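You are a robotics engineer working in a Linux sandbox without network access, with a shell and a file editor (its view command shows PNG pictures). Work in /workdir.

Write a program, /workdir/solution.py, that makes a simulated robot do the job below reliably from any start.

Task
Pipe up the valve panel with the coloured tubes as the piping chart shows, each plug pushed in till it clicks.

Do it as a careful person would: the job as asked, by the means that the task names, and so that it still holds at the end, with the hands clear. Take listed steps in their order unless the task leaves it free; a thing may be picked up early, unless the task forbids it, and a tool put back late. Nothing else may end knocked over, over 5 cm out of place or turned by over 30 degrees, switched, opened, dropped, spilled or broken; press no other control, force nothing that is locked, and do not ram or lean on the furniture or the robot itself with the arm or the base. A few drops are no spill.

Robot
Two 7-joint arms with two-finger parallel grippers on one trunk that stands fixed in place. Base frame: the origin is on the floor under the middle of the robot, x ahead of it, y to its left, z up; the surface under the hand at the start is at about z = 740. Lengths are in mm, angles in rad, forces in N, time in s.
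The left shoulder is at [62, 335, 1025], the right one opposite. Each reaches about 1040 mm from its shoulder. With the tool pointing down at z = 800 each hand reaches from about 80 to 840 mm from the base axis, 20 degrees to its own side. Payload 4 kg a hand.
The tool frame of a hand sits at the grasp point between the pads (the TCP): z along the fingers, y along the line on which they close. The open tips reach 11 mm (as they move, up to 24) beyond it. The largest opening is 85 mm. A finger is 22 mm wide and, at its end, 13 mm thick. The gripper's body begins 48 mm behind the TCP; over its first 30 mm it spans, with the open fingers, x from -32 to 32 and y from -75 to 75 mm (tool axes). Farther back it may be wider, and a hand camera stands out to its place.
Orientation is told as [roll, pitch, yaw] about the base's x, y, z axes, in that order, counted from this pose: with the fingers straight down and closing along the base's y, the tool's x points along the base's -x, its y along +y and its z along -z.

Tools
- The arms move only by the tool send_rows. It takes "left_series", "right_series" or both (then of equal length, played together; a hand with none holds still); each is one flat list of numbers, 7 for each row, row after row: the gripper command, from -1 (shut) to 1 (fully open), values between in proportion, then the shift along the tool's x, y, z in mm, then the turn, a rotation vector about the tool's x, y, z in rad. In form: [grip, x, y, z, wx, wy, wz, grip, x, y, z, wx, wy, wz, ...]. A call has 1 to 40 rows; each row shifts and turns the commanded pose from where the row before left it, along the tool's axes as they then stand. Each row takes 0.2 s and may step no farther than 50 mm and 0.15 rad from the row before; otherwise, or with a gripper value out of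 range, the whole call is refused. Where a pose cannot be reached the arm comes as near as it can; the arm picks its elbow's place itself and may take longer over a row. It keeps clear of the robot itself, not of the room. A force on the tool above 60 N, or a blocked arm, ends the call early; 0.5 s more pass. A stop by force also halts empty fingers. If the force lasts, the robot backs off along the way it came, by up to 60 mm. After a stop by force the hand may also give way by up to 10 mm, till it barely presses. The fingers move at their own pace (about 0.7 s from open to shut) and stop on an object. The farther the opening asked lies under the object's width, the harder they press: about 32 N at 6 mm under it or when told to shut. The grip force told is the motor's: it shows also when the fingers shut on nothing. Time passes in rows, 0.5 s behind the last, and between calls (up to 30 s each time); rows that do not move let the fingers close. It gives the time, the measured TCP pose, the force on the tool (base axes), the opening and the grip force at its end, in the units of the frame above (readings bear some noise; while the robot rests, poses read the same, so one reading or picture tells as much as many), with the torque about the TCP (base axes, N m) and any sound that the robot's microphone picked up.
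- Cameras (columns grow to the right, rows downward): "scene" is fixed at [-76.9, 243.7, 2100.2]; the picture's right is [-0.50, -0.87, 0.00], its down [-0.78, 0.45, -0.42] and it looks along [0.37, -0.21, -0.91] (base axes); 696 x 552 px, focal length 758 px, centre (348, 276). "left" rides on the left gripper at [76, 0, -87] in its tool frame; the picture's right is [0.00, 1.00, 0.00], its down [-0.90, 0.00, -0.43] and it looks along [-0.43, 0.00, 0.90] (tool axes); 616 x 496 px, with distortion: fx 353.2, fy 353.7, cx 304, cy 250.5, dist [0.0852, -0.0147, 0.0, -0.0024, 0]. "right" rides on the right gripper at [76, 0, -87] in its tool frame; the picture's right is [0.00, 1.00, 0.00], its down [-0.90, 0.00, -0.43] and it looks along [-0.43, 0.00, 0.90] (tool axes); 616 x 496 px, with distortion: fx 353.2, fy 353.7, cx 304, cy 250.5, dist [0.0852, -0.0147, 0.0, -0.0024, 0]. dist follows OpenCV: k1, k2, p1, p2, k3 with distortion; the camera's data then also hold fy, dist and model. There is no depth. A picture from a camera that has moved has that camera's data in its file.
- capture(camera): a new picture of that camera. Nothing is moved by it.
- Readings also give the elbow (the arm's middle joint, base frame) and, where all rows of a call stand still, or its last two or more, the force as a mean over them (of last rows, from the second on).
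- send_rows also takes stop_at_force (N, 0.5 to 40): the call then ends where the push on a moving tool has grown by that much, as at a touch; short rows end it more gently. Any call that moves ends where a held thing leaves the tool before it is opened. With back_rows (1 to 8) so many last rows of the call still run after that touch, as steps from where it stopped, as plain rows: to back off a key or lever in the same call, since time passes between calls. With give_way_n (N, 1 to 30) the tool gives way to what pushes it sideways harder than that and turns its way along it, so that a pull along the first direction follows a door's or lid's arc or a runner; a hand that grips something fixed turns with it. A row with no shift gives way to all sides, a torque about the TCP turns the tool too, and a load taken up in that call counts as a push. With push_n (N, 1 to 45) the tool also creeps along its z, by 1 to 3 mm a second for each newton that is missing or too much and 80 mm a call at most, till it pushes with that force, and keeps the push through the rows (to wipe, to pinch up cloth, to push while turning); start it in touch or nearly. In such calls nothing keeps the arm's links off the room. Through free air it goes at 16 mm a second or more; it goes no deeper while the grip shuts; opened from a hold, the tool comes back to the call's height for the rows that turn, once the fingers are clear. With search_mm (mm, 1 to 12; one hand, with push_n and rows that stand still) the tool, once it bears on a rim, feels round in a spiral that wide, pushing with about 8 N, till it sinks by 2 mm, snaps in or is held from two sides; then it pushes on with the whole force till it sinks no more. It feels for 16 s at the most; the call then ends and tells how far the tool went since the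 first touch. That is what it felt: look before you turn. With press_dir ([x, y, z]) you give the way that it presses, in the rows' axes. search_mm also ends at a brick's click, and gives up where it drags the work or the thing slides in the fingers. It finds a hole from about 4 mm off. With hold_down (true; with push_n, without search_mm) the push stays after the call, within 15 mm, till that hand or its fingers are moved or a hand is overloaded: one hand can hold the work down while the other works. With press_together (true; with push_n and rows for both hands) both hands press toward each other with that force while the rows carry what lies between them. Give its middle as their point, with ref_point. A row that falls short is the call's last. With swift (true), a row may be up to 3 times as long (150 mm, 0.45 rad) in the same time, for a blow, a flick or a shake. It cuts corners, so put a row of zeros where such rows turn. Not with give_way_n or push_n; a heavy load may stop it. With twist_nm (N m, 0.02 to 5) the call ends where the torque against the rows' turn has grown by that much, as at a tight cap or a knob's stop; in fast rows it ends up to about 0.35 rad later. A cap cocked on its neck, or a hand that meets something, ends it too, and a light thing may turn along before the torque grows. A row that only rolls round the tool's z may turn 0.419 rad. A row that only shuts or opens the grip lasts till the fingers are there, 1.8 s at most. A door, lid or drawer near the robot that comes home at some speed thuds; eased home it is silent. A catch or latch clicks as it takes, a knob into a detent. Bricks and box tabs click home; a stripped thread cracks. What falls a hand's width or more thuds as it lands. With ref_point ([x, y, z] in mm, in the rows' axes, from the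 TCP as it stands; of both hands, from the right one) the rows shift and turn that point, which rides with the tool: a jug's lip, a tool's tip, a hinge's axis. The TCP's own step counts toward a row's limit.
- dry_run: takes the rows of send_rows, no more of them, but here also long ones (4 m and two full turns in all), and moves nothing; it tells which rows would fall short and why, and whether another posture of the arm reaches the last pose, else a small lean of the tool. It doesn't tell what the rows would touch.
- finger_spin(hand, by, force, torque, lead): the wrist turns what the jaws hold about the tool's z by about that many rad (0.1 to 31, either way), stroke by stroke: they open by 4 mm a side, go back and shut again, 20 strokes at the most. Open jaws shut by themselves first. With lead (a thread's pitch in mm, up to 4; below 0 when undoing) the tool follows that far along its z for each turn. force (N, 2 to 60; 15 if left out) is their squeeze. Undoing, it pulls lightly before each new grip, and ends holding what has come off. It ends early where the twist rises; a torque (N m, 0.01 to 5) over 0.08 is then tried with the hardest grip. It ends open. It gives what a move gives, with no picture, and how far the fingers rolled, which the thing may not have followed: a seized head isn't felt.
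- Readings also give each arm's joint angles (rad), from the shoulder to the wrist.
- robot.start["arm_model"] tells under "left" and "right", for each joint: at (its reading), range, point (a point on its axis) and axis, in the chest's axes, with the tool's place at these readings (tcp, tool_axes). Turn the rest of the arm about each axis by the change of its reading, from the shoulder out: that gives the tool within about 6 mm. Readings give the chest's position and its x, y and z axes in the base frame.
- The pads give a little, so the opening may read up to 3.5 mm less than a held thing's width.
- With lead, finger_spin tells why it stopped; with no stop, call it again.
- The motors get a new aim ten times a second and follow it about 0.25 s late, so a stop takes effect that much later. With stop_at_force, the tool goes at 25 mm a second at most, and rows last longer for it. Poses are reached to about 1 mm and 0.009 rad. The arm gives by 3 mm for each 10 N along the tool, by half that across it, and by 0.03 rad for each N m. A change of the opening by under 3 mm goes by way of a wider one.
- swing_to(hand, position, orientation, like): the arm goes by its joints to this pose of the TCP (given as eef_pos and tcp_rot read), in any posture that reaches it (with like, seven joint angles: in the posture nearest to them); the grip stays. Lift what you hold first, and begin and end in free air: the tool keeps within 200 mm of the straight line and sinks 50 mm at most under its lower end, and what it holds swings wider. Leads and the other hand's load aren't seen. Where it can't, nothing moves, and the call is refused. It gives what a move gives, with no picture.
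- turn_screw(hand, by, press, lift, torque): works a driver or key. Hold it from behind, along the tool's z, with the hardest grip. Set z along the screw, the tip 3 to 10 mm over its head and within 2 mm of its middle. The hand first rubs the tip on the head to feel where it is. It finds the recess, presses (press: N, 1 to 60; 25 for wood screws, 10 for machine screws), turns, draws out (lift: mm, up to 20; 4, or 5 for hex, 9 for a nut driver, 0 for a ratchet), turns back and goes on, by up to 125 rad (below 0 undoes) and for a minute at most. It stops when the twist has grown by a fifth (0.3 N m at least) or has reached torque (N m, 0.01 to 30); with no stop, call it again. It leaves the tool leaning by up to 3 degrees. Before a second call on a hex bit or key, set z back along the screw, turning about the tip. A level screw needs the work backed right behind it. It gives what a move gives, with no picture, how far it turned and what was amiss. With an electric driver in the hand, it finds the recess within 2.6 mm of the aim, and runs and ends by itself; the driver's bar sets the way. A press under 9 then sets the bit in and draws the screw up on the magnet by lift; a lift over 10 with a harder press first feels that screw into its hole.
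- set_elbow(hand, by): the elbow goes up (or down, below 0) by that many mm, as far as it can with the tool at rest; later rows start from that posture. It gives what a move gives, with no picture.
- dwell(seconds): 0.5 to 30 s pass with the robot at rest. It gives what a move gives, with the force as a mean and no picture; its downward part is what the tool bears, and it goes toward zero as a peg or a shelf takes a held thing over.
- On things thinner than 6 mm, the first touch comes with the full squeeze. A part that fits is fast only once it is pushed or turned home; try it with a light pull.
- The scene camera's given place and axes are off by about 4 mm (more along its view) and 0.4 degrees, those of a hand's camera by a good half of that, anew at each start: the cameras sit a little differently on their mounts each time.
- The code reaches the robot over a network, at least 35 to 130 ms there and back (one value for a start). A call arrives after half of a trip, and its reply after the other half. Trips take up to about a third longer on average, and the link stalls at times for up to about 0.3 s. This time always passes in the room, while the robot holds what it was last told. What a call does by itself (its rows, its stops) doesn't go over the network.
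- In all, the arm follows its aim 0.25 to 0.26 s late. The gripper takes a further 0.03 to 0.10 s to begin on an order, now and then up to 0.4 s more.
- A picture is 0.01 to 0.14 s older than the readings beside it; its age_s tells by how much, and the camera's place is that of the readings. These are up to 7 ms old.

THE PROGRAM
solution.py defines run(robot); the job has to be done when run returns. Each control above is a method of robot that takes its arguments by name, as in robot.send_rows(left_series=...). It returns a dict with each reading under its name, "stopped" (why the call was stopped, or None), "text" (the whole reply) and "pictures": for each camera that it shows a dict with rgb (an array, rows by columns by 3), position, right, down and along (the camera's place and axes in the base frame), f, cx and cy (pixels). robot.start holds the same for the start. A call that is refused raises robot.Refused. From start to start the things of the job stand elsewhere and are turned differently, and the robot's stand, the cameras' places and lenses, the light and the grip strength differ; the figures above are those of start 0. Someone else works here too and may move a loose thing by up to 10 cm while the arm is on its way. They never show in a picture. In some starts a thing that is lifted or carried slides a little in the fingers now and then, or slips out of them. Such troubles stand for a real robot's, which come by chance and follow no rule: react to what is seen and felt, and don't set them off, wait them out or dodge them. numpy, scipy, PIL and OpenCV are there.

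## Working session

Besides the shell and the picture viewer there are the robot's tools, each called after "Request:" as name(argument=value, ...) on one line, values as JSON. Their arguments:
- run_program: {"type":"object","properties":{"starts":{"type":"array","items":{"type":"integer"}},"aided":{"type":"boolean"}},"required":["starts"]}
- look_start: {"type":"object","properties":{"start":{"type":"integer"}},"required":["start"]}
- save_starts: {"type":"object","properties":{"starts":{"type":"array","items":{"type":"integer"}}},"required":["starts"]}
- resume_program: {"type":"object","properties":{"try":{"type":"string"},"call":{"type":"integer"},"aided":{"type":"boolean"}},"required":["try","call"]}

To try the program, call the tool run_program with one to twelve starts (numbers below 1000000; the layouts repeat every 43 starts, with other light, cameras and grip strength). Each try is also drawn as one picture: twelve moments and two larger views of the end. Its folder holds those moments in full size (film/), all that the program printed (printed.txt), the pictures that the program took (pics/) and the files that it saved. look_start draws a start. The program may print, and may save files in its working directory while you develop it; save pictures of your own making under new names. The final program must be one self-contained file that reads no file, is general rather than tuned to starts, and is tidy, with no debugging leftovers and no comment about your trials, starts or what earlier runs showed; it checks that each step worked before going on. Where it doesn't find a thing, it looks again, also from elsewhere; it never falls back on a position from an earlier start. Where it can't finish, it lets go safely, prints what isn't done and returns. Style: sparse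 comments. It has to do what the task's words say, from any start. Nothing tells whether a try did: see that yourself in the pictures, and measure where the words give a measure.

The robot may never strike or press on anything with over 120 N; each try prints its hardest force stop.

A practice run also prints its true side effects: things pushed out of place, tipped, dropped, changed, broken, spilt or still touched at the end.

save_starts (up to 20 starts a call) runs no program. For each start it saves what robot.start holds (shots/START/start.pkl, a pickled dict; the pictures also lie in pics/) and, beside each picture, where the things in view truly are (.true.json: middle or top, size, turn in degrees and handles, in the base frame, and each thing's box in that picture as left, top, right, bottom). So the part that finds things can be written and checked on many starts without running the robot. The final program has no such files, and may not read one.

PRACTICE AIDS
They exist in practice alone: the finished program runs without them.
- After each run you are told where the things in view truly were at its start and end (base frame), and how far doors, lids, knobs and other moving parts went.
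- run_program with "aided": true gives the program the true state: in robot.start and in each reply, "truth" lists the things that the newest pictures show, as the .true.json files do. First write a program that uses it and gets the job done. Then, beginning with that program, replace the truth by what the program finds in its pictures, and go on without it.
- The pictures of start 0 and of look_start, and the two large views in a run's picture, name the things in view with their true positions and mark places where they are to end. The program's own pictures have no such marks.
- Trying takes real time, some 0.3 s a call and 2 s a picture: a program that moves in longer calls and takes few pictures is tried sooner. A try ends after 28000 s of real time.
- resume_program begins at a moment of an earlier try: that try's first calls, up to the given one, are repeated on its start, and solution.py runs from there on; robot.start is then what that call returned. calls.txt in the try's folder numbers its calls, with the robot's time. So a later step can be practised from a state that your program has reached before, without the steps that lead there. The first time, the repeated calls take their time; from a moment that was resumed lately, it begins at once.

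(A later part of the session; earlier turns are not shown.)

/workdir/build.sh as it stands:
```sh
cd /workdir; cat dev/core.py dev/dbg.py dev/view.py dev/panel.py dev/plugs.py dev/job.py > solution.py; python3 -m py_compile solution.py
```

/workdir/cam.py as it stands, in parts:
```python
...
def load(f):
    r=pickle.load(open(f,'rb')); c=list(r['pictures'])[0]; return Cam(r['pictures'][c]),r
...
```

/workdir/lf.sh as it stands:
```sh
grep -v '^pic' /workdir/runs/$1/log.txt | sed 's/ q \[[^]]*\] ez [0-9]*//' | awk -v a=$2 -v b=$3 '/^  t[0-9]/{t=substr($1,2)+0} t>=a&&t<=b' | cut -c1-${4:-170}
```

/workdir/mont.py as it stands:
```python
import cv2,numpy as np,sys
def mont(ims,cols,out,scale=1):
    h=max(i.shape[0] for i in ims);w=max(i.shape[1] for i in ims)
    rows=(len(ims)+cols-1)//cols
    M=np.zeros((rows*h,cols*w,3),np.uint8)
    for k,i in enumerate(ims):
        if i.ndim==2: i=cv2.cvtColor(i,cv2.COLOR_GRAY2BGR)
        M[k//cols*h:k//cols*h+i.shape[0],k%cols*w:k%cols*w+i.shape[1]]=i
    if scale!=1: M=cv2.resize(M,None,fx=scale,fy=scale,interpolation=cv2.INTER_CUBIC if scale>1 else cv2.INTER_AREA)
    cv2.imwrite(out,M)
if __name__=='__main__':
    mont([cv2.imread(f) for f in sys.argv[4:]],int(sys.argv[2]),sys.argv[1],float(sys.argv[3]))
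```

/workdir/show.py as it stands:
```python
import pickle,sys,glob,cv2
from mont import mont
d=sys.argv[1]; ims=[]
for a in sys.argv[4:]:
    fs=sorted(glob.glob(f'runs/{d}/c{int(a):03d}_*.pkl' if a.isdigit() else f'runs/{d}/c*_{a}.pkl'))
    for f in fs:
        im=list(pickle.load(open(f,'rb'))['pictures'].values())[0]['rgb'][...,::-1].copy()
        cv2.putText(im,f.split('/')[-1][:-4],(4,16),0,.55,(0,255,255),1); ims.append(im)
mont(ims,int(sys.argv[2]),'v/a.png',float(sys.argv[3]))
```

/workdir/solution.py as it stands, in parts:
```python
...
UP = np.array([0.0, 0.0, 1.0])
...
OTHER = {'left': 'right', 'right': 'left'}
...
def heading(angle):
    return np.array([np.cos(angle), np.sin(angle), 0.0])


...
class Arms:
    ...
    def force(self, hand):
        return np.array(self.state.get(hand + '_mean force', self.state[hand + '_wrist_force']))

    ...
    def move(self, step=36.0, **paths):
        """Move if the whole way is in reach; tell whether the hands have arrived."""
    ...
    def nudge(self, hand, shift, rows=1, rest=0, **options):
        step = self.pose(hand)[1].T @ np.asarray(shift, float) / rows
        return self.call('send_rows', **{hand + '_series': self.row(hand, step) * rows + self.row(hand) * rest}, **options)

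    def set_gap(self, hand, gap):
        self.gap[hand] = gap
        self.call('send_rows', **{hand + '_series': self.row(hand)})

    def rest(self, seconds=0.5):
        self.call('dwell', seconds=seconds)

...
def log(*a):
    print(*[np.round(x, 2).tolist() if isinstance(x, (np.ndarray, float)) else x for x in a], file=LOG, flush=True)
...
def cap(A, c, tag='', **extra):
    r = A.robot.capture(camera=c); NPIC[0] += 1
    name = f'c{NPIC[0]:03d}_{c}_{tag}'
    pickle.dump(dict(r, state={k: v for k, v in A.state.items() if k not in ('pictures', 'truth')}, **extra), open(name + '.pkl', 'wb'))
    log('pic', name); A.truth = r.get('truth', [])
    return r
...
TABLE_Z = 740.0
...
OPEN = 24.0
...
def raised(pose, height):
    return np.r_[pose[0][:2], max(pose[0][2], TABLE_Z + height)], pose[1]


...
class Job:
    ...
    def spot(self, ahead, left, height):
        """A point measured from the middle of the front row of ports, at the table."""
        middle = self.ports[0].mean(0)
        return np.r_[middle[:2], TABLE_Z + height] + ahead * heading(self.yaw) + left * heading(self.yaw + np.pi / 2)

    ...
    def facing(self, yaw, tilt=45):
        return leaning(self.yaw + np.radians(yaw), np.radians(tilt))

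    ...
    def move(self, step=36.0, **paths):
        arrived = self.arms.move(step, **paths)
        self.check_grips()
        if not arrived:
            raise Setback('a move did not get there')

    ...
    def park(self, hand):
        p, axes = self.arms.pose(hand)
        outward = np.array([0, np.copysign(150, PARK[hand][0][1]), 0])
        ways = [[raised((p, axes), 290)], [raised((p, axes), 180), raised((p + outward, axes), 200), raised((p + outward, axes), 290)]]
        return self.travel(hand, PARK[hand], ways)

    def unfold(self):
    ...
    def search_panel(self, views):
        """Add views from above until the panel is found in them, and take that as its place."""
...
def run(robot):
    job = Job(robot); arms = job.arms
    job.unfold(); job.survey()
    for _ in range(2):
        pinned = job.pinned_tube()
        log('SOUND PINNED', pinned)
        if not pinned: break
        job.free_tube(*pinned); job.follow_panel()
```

```bash
cd /workdir; sh lf.sh 028_start15 100 200 150 | grep -v '^  t'; python3 - <<'E'
import pickle,glob,cv2,numpy as np
ims=[]
for n,box in ((12,(130,250,430,470)),(13,(130,250,430,470)),(14,(60,130,360,350)),(16,(60,160,360,380))):
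    f=glob.glob(f'runs/028_start15/c{n:03d}_*.pkl')[0]
    im=list(pickle.load(open(f,'rb'))['pictures'].values())[0]['rgb'][box[1]:box[3],box[0]:box[2],::-1]
    ims.append(cv2.resize(im,None,fx=2.4,fy=2.4,interpolation=cv2.INTER_CUBIC))
cv2.imwrite('v/a.png',np.vstack([np.hstack(ims[:2]),np.hstack(ims[2:])]))
E
```

```text
touch -0.25
SOUND BLOCK 43.9 2.3 [2.26, 0.23, -0.05]
SOUND LIFT [-1.86, -2.06, 0.5] [4.31, 1.63, -5.33] 61.6
SOUND LIFT [-2.21, -2.95, 0.95] [6.18, 3.78, -13.18] 61.2
SOUND LIFT [-3.64, -4.0, 0.43] [6.2, 4.99, -17.99] 61.8
SOUND LIFT [-4.48, -4.53, 1.46] [6.09, 4.71, -23.08] 63.0
SOUND LIFT [-4.74, -5.28, 1.93] [7.82, 5.97, -23.79] 63.2
SOUND LIFT [-4.84, -5.96, 2.42] [8.49, 6.64, -24.12] 66.5
SOUND LIFT [-5.01, -7.06, 3.02] [9.05, 6.31, -24.62] 67.2
SOUND LIFT [-5.34, -7.34, 3.59] [9.79, 6.87, -25.15] 67.6
STOP t120 stopped in row 5 (right hand): the arm was blocked; the commanded pose is now the measured one
SOUND LIFT [-6.13, -7.89, 3.75] [10.61, 7.96, -26.03] 63.3
SOUND LIFT [-2.96, -0.79, -0.74] [4.57, 5.37, -16.82] 63.4
SOUND PULL [0.99, 0.19, -1.05] [1.77, 2.29, -15.74] 2.5
SOUND PULL [2.38, 0.08, -0.83] [-1.47, 0.49, -19.93] 2.5
SOUND PULL [6.58, -3.5, -2.96] [-3.94, -1.93, -17.58] 2.5
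SOUND PULL [13.57, -5.78, -3.62] [-8.3, -4.52, -14.08] 2.5
SOUND LOWER [-10.1, -5.62, -11.02] 64.9
SOUND LOWER [-11.61, -7.11, -6.19] 64.2
SOUND LOWER [-12.38, -7.97, -3.63] 63.9
SOUND LOWER [-13.64, -8.99, -0.96] 64.1
FOLLOW 5 12 [None, None, None, None, None, None, None, None, None, None, None, None]
SOUND MOVED [548.73, 30.12, 0.09]
SOUND PINNED None
```

View /workdir/v/a.png

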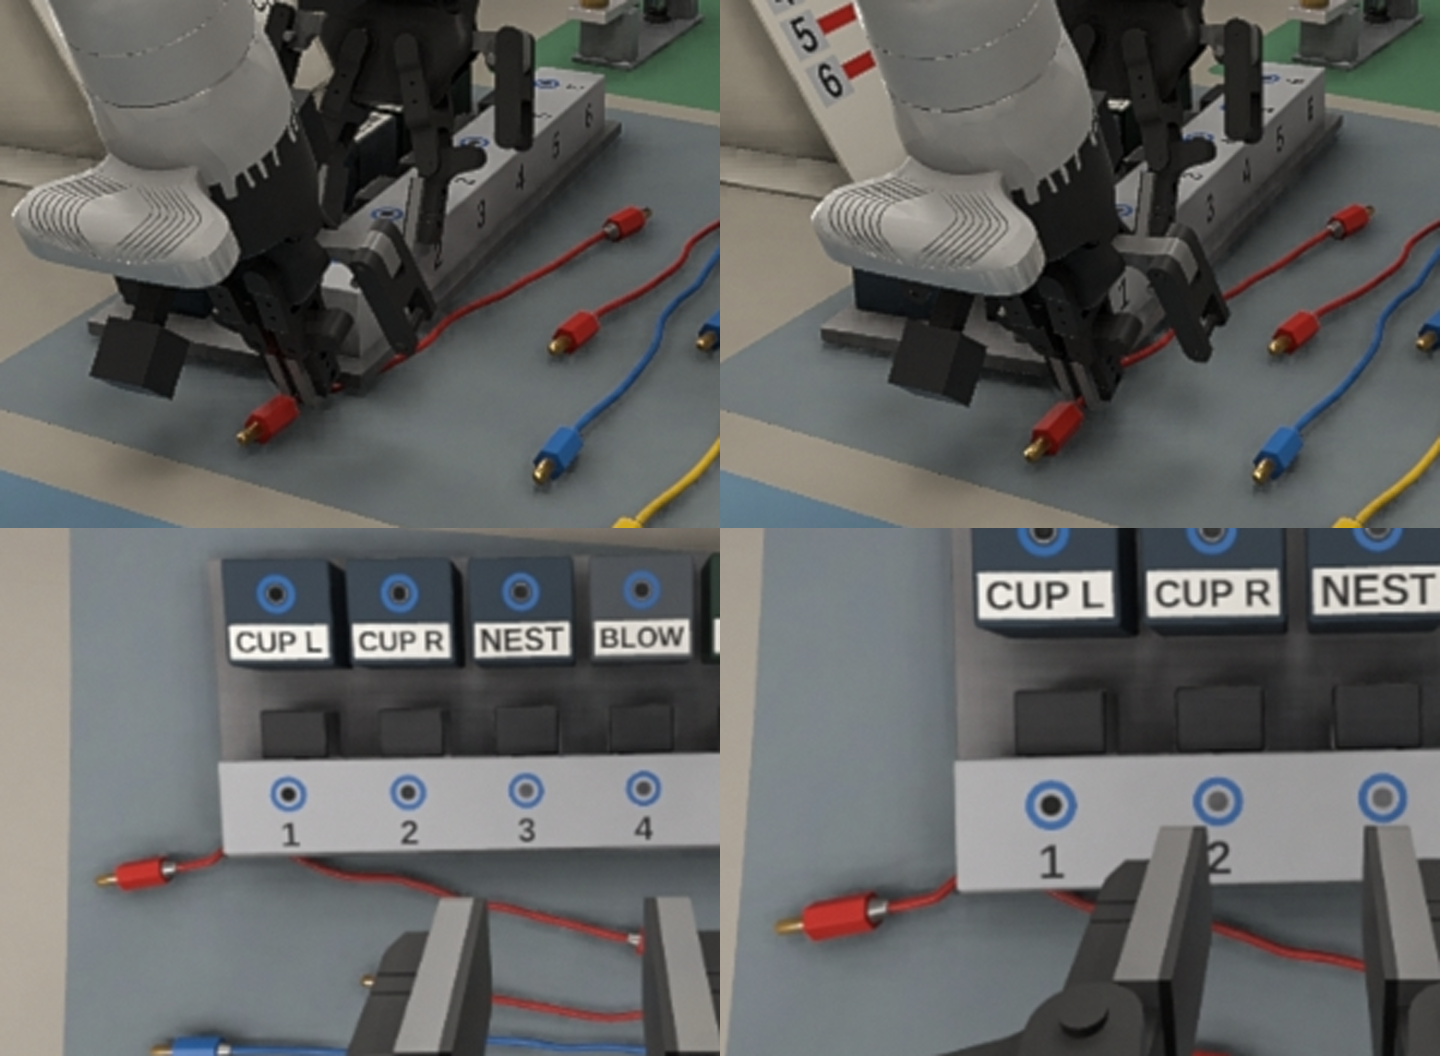

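```bash
cd /workdir; grep '^pic' runs/028_start15/log.txt | tail -8 | tr '\n' ' '; python3 - <<'E'
import pickle,glob,cv2,numpy as np
ims=[]
for run in ('027','028'):
  for n,box in ((10,(30,0,230,90)),(17,(30,0,230,90)),(18,(190,210,390,300))):
    f=glob.glob(f'runs/{run}_start15/c{n:03d}_*.pkl')[0]
    im=list(pickle.load(open(f,'rb'))['pictures'].values())[0]['rgb'][box[1]:box[3],box[0]:box[2],::-1]
    ims.append(cv2.resize(im,None,fx=4,fy=4,interpolation=cv2.INTER_CUBIC))
cv2.imwrite('v/a.png',np.hstack([np.vstack(ims[:3]),np.vstack(ims[3:])]))
E
grep -n 'STOP t120' -B6 -A3 runs/028_start15/log.txt | cut -c1-200
```

```text
pic c011_left_s pic c012_scene_x pic c013_scene_x pic c014_left_s pic c015_left_s pic c016_left_s pic c017_left_s pic c018_left_s 63-  t114.7 r [490.6, 132.0, 806.5] [-86, -24] F [8.49, 6.64, -24.12] o 43.9 q [0.6, 0.9, -0.1, 1.4, -0.4, 0.7, 1.3] ez 1297
64-SOUND LIFT [-4.84, -5.96, 2.42] [8.49, 6.64, -24.12] 66.5
65-  t116.3 r [490.4, 132.1, 807.2] [-86, -24] F [9.05, 6.31, -24.62] o 43.9 q [0.6, 0.9, -0.1, 1.4, -0.4, 0.7, 1.3] ez 1298
66-SOUND LIFT [-5.01, -7.06, 3.02] [9.05, 6.31, -24.62] 67.2
67-  t117.9 r [490.1, 131.9, 807.6] [-85, -24] F [9.79, 6.87, -25.15] o 43.9 q [0.6, 0.9, -0.1, 1.4, -0.4, 0.7, 1.3] ez 1296
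68-SOUND LIFT [-5.34, -7.34, 3.59] [9.79, 6.87, -25.15] 67.6
69:STOP t120 stopped in row 5 (right hand): the arm was blocked; the commanded pose is now the measured one
70-  t120.0 r [489.5, 132.9, 803.3] [-85, -23] F [10.61, 7.96, -26.03] o 43.9 q [0.6, 0.9, -0.1, 1.4, -0.4, 0.7, 1.3] ez 1295 stops so far: 1 stopped in row 5 (right hand): the arm was blocked; the co
71-SOUND LIFT [-6.13, -7.89, 3.75] [10.61, 7.96, -26.03] 63.3
72-  t121.7 r [489.2, 132.7, 803.4] [-85, -23] F [4.57, 5.37, -16.82] o 43.9 q [0.6, 0.9, -0.1, 1.4, -0.4, 0.7, 1.3] ez 1294 stops so far: 1
```

View /workdir/v/a.png

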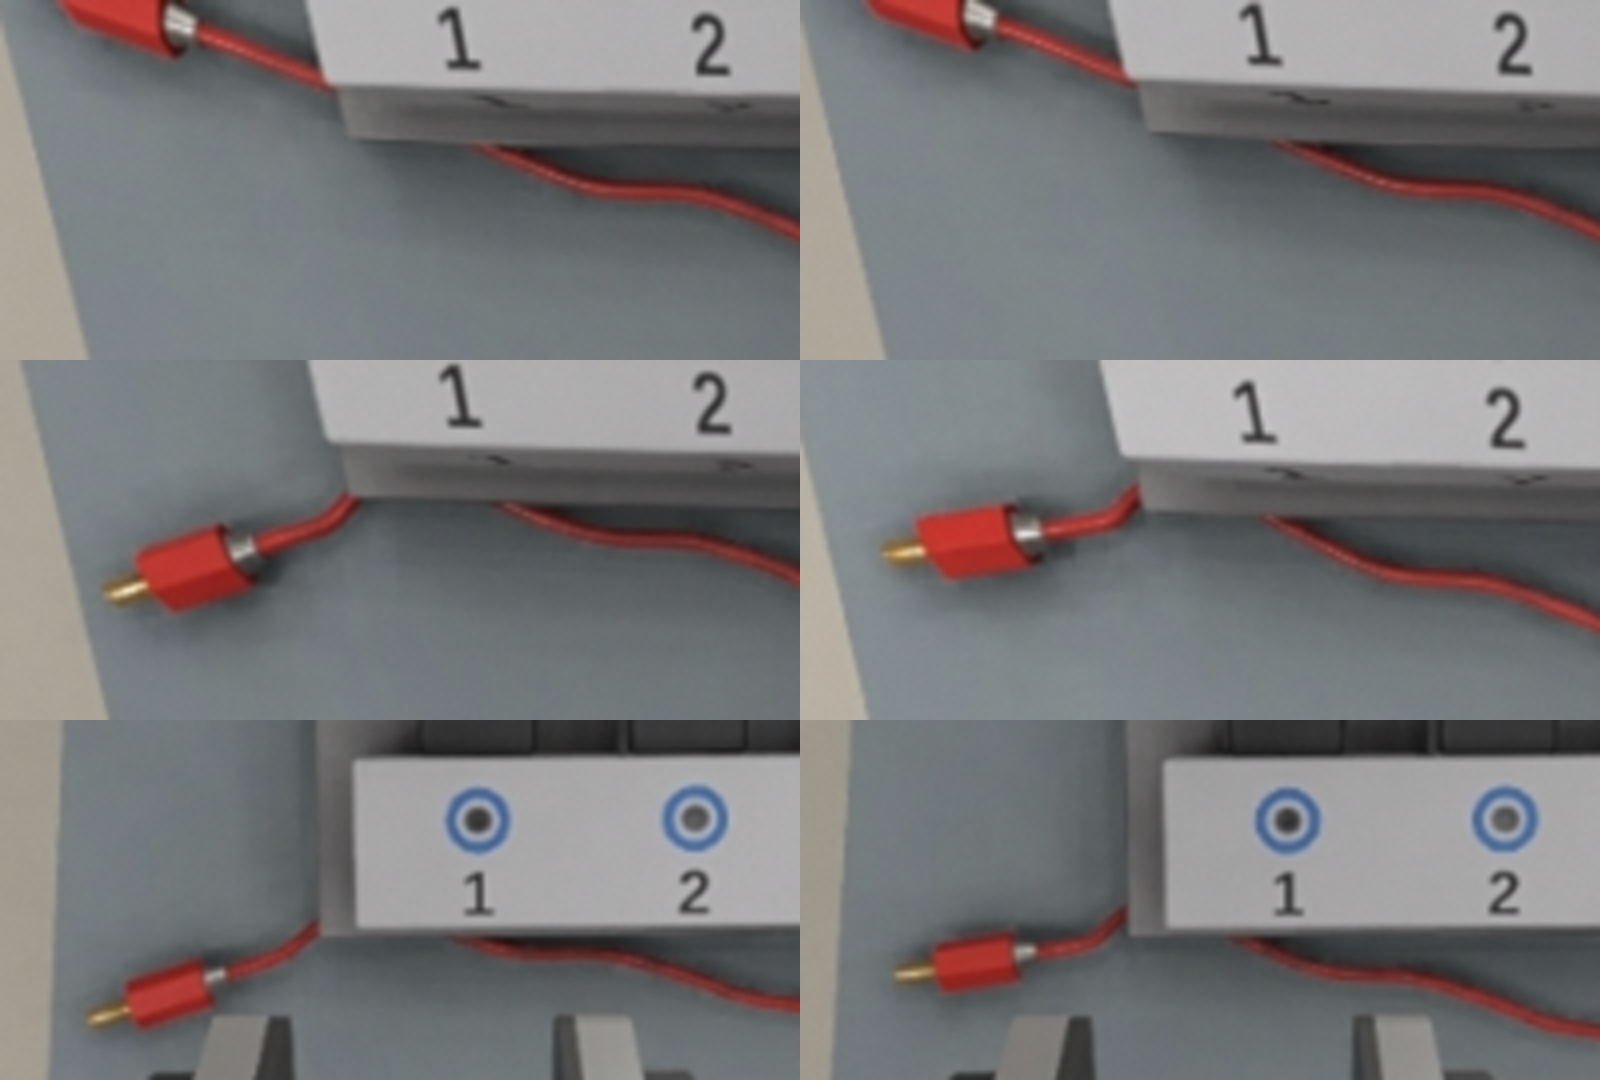

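```bash
cd /workdir; cat > dev/pin2.py <<'E'

def run(robot):
    job = Job(robot); arms = job.arms
    job.unfold(); job.search_panel([])
    block = job.spot(-7, 150, 52), job.facing(-90, 0)
    job.park('left')
    arms.gap['left'] = 62
    job.move(left=[raised(block, 200), raised(block, 90)])
    job.move(12, left=[block])
    arms.set_gap('left', 0)
    arms.gap['right'] = 85
    for pose in [(job.spot(-130, 40, 75), job.facing(35, 45)), (job.spot(-130, 40, 85), job.facing(20, 45)), (job.spot(-110, 40, 85), job.facing(0, 40))]:
        if arms.move(right=[raised(pose, 200), pose]): break
    def shots():
        arms.rest()
        for c in ('scene', 'left', 'right'): cap(arms, c, 'x')
    shots()
    for _ in range(14):
        if arms.pose('left')[0][2] > block[0][2] + 28 or arms.force('left')[2] < -33: break
        arms.nudge('left', 5 * UP, rows=3, rest=2)
        log('SOUND LIFT', arms.force('left'), arms.pose('left')[0][2] - TABLE_Z, arms.state['left_wrist_torque'])
    shots()
    for _ in range(4):
        arms.nudge('left', 9 * heading(job.yaw), rows=3, rest=2)
        log('SOUND BACK', arms.force('left'), arms.pose('left')[0] - TABLE_Z * UP, arms.state['left_wrist_torque'])
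    shots()
    for _ in range(25):
        if arms.force('left')[2] > -3: break
        arms.nudge('left', -3 * UP, rest=3)
        log('SOUND LOWER', arms.force('left'), arms.pose('left')[0][2] - TABLE_Z)
    arms.set_gap('left', 62)
    arms.move(20, left=[raised(arms.pose('left'), 200)])
    shots()
E
sh build.sh && cat dev/pin2.py >> solution.py
```

```text
(no output)
```

Request:
run_program(starts=[15])

```text
start 15: the program ran to its end; ended at 80 s after 63 calls; force stops 0; side effects: none; picture: runs/029_start15/film.png
truly, at the start (base frame, mm): yellow tube middle [274.0, 11.0, 743.0]; yellow plug middle [259.0, 154.0, 746.0], turned -102.0 degrees; yellow plug middle [288.0, -132.0, 746.0], turned -115.0 degrees; yellow tube middle [292.0, 132.0, 743.0]; yellow plug middle [294.0, 275.0, 746.0], turned -109.0 degrees; yellow plug middle [289.0, -12.0, 746.0], turned -122.0 degrees; blue tube middle [319.0, -65.0, 743.0]; blue plug middle [327.0, 78.0, 746.0], turned -132.0 degrees; blue plug middle [311.0, -209.0, 746.0], turned -70.0 degrees; blue tube middle [355.0, 78.0, 743.0]; blue plug middle [346.0, 221.0, 746.0], turned -126.0 degrees; blue plug middle [364.0, -65.0, 746.0], turned -63.0 degrees; red tube middle [378.0, -28.0, 743.0]; red plug middle [388.0, 115.0, 746.0], turned -106.0 degrees; red plug middle [367.0, -171.0, 746.0], turned -126.0 degrees; red tube middle [452.0, 120.0, 744.0]
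truly, at the end (base frame, mm): yellow tube middle [274.0, 11.0, 743.0]; yellow plug middle [259.0, 154.0, 746.0], turned -102.0 degrees; yellow plug middle [288.0, -132.0, 746.0], turned -115.0 degrees; yellow tube middle [292.0, 132.0, 743.0]; yellow plug middle [294.0, 275.0, 746.0], turned -109.0 degrees; yellow plug middle [289.0, -12.0, 746.0], turned -122.0 degrees; blue tube middle [319.0, -65.0, 743.0]; blue plug middle [327.0, 78.0, 746.0], turned -132.0 degrees; blue plug middle [311.0, -209.0, 746.0], turned -70.0 degrees; blue tube middle [355.0, 78.0, 743.0]; blue plug middle [346.0, 221.0, 746.0], turned -126.0 degrees; blue plug middle [364.0, -65.0, 746.0], turned -63.0 degrees; red tube middle [378.0, -28.0, 743.0]; red plug middle [388.0, 115.0, 746.0], turned -106.0 degrees; red plug middle [367.0, -171.0, 746.0], turned -126.0 degrees; red tube middle [476.0, 137.0, 744.0]
```

```bash
cd /workdir; sh lf.sh 029_start15 10 200 150 | grep -v '^  t'; python3 show.py 029_start15 3 0.8 x
```

```text
SOUND LIFT [-4.35, 0.1, 1.74] 56.9 [-0.02, -0.24, 0.11]
SOUND LIFT [-2.58, -1.26, -9.94] 57.2 [-0.05, -0.16, 0.07]
SOUND LIFT [0.31, -1.09, -19.29] 58.6 [0.11, -0.18, -0.23]
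SOUND LIFT [0.76, -2.3, -20.37] 62.9 [0.21, -0.03, 0.06]
SOUND LIFT [2.12, -3.6, -20.1] 74.3 [0.02, 0.09, 0.02]
SOUND LIFT [1.96, -5.36, -21.06] 80.3 [0.14, -0.04, -0.02]
SOUND BACK [-1.69, -1.09, -19.57] [502.4, 180.6, 81.4] [0.08, -0.01, -0.76]
SOUND BACK [-3.88, 2.04, -19.04] [507.5, 184.5, 79.3] [0.0, -0.02, -1.05]
SOUND BACK [-4.58, 4.22, -18.23] [517.3, 185.7, 79.7] [-0.03, 0.05, -1.14]
SOUND BACK [-5.59, 6.68, -18.19] [525.9, 188.2, 78.8] [0.07, 0.03, -1.19]
SOUND LOWER [-5.35, 6.79, -18.05] 76.8
SOUND LOWER [-5.57, 7.98, -17.86] 72.6
SOUND LOWER [-5.3, 7.87, -17.88] 70.0
SOUND LOWER [-5.38, 7.76, -17.79] 67.3
SOUND LOWER [-5.04, 8.08, -17.17] 64.6
SOUND LOWER [-4.5, 7.78, -16.9] 61.5
SOUND LOWER [-4.65, 8.04, -13.25] 62.0
SOUND LOWER [-5.77, 10.85, -7.91] 61.8
SOUND LOWER [-8.64, 10.82, -4.16] 61.5
SOUND LOWER [-8.4, 10.44, 1.32] 60.3
```

View /workdir/v/a.png

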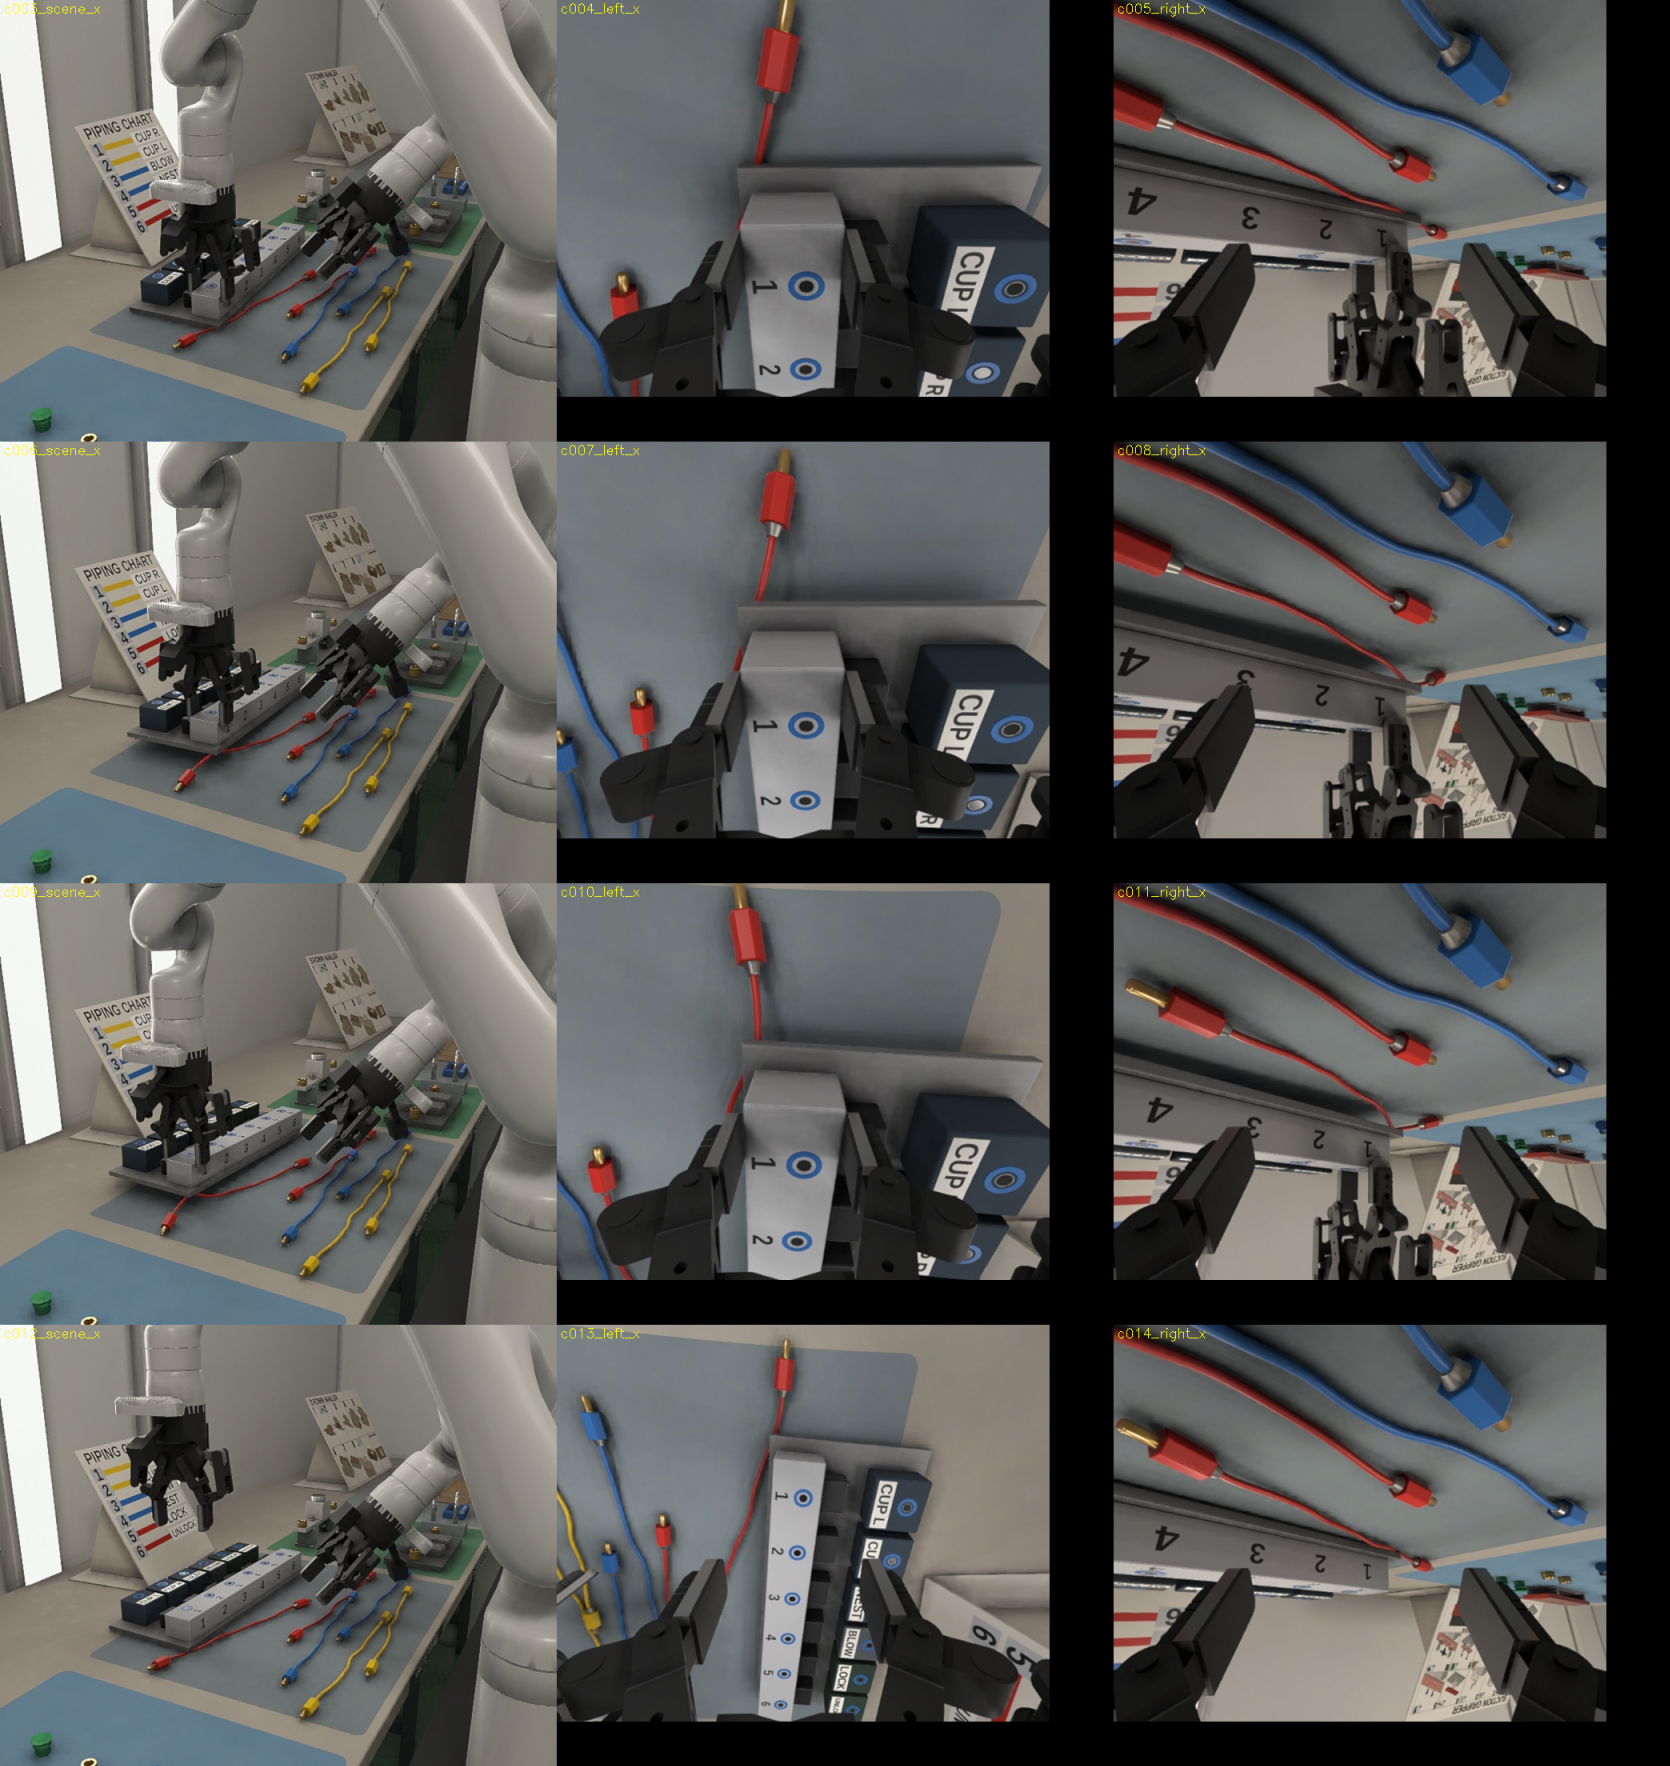

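```bash
cd /workdir; python3 - <<'E'
import pickle,glob,cv2,numpy as np
ims=[]
for n,box in ((6,(210,340,330,430)),(8,(310,260,430,350)),(7,(190,170,310,260)),(9,(180,340,300,430)),(11,(290,260,410,350)),(10,(190,170,310,260)),(12,(180,350,300,440)),(14,(300,255,420,345)),(13,(215,105,335,195))):
    f=glob.glob(f'runs/029_start15/c{n:03d}_*.pkl')[0]
    im=list(pickle.load(open(f,'rb'))['pictures'].values())[0]['rgb'][box[1]:box[3],box[0]:box[2],::-1]
    im=(255*(im/255.)**0.7).astype(np.uint8)
    if n in (8,11,14): im=im[::-1,::-1]
    ims.append(cv2.resize(im,None,fx=4.5,fy=4.5,interpolation=cv2.INTER_CUBIC))
cv2.imwrite('v/a.png',np.vstack([np.hstack(ims[i:i+3]) for i in (0,3,6)]))
E
```

```text
(no output)
```

View /workdir/v/a.png

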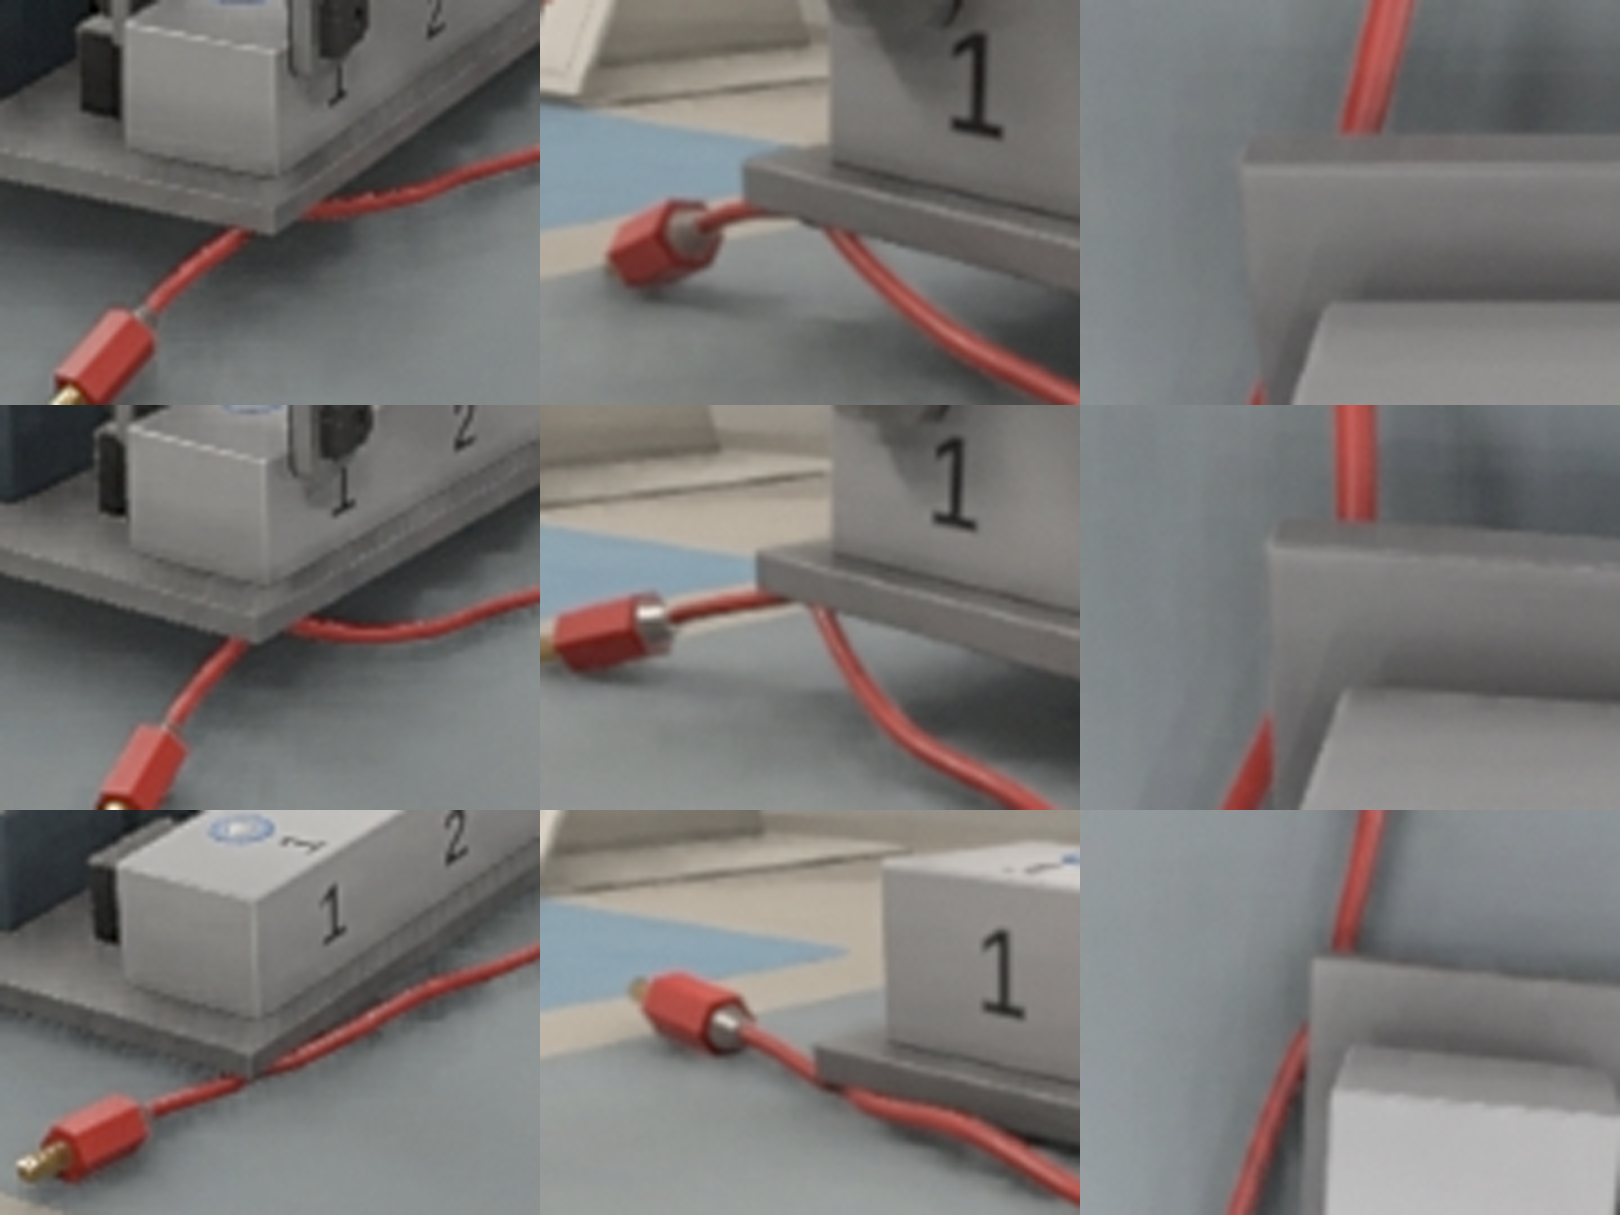

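```bash
cd /workdir; tail -5 runs/029_start15/calls.txt | cut -c1-150; python3 - <<'E'
s=open('dev/pin2.py').read()
s=s.replace("job.unfold(); job.search_panel([])","""arms.gap = dict.fromkeys(OTHER, OPEN); job.park('right'); job.search_panel([])
    log('SOUND PANEL', job.panel)""").replace("for _ in range(4):\n        arms.nudge('left', 9","for _ in range(2):\n        arms.nudge('left', 9")
open('dev/pin3.py','w').write(s)
E
sh build.sh && cat dev/pin3.py >> solution.py
```

```text
59 78.8 s send_rows
60 79.9 s dwell
61 80.0 s capture
62 80.1 s capture
63 80.2 s capture
```

Request:
resume_program(try="029_start15", call=63)

```text
start 15: the program crashed; ended at 80 s after 0 calls; force stops 0; side effects: none; picture: runs/030_start15/film.png
truly, at the start (base frame, mm): yellow tube middle [274.0, 11.0, 743.0]; yellow plug middle [259.0, 154.0, 746.0], turned -102.0 degrees; yellow plug middle [288.0, -132.0, 746.0], turned -115.0 degrees; yellow tube middle [292.0, 132.0, 743.0]; yellow plug middle [294.0, 275.0, 746.0], turned -109.0 degrees; yellow plug middle [289.0, -12.0, 746.0], turned -122.0 degrees; blue tube middle [319.0, -65.0, 743.0]; blue plug middle [327.0, 78.0, 746.0], turned -132.0 degrees; blue plug middle [311.0, -209.0, 746.0], turned -70.0 degrees; blue tube middle [355.0, 78.0, 743.0]; blue plug middle [346.0, 221.0, 746.0], turned -126.0 degrees; blue plug middle [364.0, -65.0, 746.0], turned -63.0 degrees; red tube middle [378.0, -28.0, 743.0]; red plug middle [388.0, 115.0, 746.0], turned -106.0 degrees; red plug middle [367.0, -171.0, 746.0], turned -126.0 degrees; red tube middle [452.0, 120.0, 744.0]
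truly, at the end (base frame, mm): yellow tube middle [274.0, 11.0, 743.0]; yellow plug middle [259.0, 154.0, 746.0], turned -102.0 degrees; yellow plug middle [288.0, -132.0, 746.0], turned -115.0 degrees; yellow tube middle [292.0, 132.0, 743.0]; yellow plug middle [294.0, 275.0, 746.0], turned -109.0 degrees; yellow plug middle [289.0, -12.0, 746.0], turned -122.0 degrees; blue tube middle [319.0, -65.0, 743.0]; blue plug middle [327.0, 78.0, 746.0], turned -132.0 degrees; blue plug middle [311.0, -209.0, 746.0], turned -70.0 degrees; blue tube middle [355.0, 78.0, 743.0]; blue plug middle [346.0, 221.0, 746.0], turned -126.0 degrees; blue plug middle [364.0, -65.0, 746.0], turned -63.0 degrees; red tube middle [378.0, -28.0, 743.0]; red plug middle [388.0, 115.0, 746.0], turned -106.0 degrees; red plug middle [367.0, -171.0, 746.0], turned -126.0 degrees; red tube middle [473.0, 139.0, 744.0]
Traceback (most recent call last):
  File "solution.py", line 1223, in run
    job = Job(robot); arms = job.arms
  File "solution.py", line 554, in __init__
    self.arms = Arms(robot)
                ~~~~^^^^^^^
  File "solution.py", line 70, in __init__
    self.gap = {hand: self.opening(hand) for hand in OTHER}
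                      ~~~~~~~~~~~~^^^^^^
  File "solution.py", line 87, in opening
    return self.state[hand + '_opening']
           ~~~~~~~~~~^^^^^^^^^^^^^^^^^^^
KeyError: 'left_opening'
```

Request:
resume_program(try="029_start15", call=60)

```text
start 15: the program ran to its end; ended at 157 s after 63 calls; force stops 0; side effects: none; picture: runs/031_start15/film.png
truly, at the start (base frame, mm): yellow tube middle [274.0, 11.0, 743.0]; yellow plug middle [259.0, 154.0, 746.0], turned -102.0 degrees; yellow plug middle [288.0, -132.0, 746.0], turned -115.0 degrees; yellow tube middle [292.0, 132.0, 743.0]; yellow plug middle [294.0, 275.0, 746.0], turned -109.0 degrees; yellow plug middle [289.0, -12.0, 746.0], turned -122.0 degrees; blue tube middle [319.0, -65.0, 743.0]; blue plug middle [327.0, 78.0, 746.0], turned -132.0 degrees; blue plug middle [311.0, -209.0, 746.0], turned -70.0 degrees; blue tube middle [355.0, 78.0, 743.0]; blue plug middle [346.0, 221.0, 746.0], turned -126.0 degrees; blue plug middle [364.0, -65.0, 746.0], turned -63.0 degrees; red tube middle [378.0, -28.0, 743.0]; red plug middle [388.0, 115.0, 746.0], turned -106.0 degrees; red plug middle [367.0, -171.0, 746.0], turned -126.0 degrees; red tube middle [452.0, 120.0, 744.0]
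truly, at the end (base frame, mm): yellow tube middle [274.0, 11.0, 743.0]; yellow plug middle [259.0, 154.0, 746.0], turned -102.0 degrees; yellow plug middle [288.0, -132.0, 746.0], turned -115.0 degrees; yellow tube middle [292.0, 132.0, 743.0]; yellow plug middle [294.0, 275.0, 746.0], turned -109.0 degrees; yellow plug middle [289.0, -12.0, 746.0], turned -122.0 degrees; blue tube middle [319.0, -65.0, 743.0]; blue plug middle [327.0, 78.0, 746.0], turned -132.0 degrees; blue plug middle [311.0, -209.0, 746.0], turned -70.0 degrees; blue tube middle [355.0, 78.0, 743.0]; blue plug middle [346.0, 221.0, 746.0], turned -126.0 degrees; blue plug middle [364.0, -65.0, 746.0], turned -63.0 degrees; red tube middle [378.0, -28.0, 743.0]; red plug middle [388.0, 115.0, 746.0], turned -106.0 degrees; red plug middle [367.0, -171.0, 746.0], turned -126.0 degrees; red tube middle [472.0, 139.0, 745.0]
```

```bash
cd /workdir; sh lf.sh 031_start15 10 200 150 | grep -v '^  t'; python3 - <<'E'
import pickle,glob,cv2,numpy as np
ims=[]
for n in range(3,15):
    f=glob.glob(f'runs/031_start15/c{n:03d}_*.pkl')[0]
    box={'scene':(130,320,330,450),'right':(240,230,440,360),'left':(150,100 if n==13 else 130,350,230 if n==13 else 260)}[f.split('_')[-2]]
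    im=list(pickle.load(open(f,'rb'))['pictures'].values())[0]['rgb'][box[1]:box[3],box[0]:box[2],::-1]
    im=(255*(im/255.)**0.7).astype(np.uint8)
    if 'right' in f: im=im[::-1,::-1]
    ims.append(cv2.resize(im,None,fx=2.6,fy=2.6,interpolation=cv2.INTER_CUBIC))
cv2.imwrite('v/a.png',np.vstack([np.hstack(ims[i:i+3]) for i in (0,3,6,9)]))
E
```

```text
SOUND PANEL [573.67, 40.52, -0.05]
SOUND LIFT [-1.16, 0.01, 0.7] 56.6 [-0.14, -0.29, 0.31]
SOUND LIFT [1.96, -1.23, -10.83] 57.2 [-0.02, -0.12, 0.29]
SOUND LIFT [2.82, -3.28, -18.74] 57.3 [-0.14, -0.29, 0.22]
SOUND LIFT [2.24, -4.04, -19.98] 60.4 [0.02, -0.26, 0.39]
SOUND LIFT [3.23, -5.47, -19.97] 66.0 [-0.05, -0.06, 0.35]
SOUND LIFT [3.08, -7.06, -20.51] 77.4 [-0.03, -0.17, 0.37]
SOUND LIFT [3.59, -8.35, -20.92] 82.2 [-0.08, -0.01, 0.5]
SOUND BACK [0.02, -3.02, -19.7] [535.4, 192.1, 83.0] [-0.01, -0.05, -0.1]
SOUND BACK [-2.89, 1.12, -18.97] [544.0, 194.4, 84.8] [0.04, -0.03, -0.91]
SOUND LOWER [-2.93, 1.41, -18.81] 82.1
SOUND LOWER [-2.87, 2.91, -18.8] 78.6
SOUND LOWER [-3.25, 3.41, -18.51] 74.8
SOUND LOWER [-3.2, 4.13, -18.23] 72.2
SOUND LOWER [-4.03, 5.07, -18.34] 69.8
SOUND LOWER [-3.55, 5.15, -18.28] 65.5
SOUND LOWER [-3.64, 4.89, -18.1] 62.4
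SOUND LOWER [-3.48, 6.5, -18.37] 59.9
SOUND LOWER [-4.14, 6.61, -14.9] 58.2
SOUND LOWER [-6.14, 6.92, -9.4] 58.3
SOUND LOWER [-7.96, 7.45, -3.9] 58.4
SOUND LOWER [-9.56, 8.15, 1.77] 58.3
```

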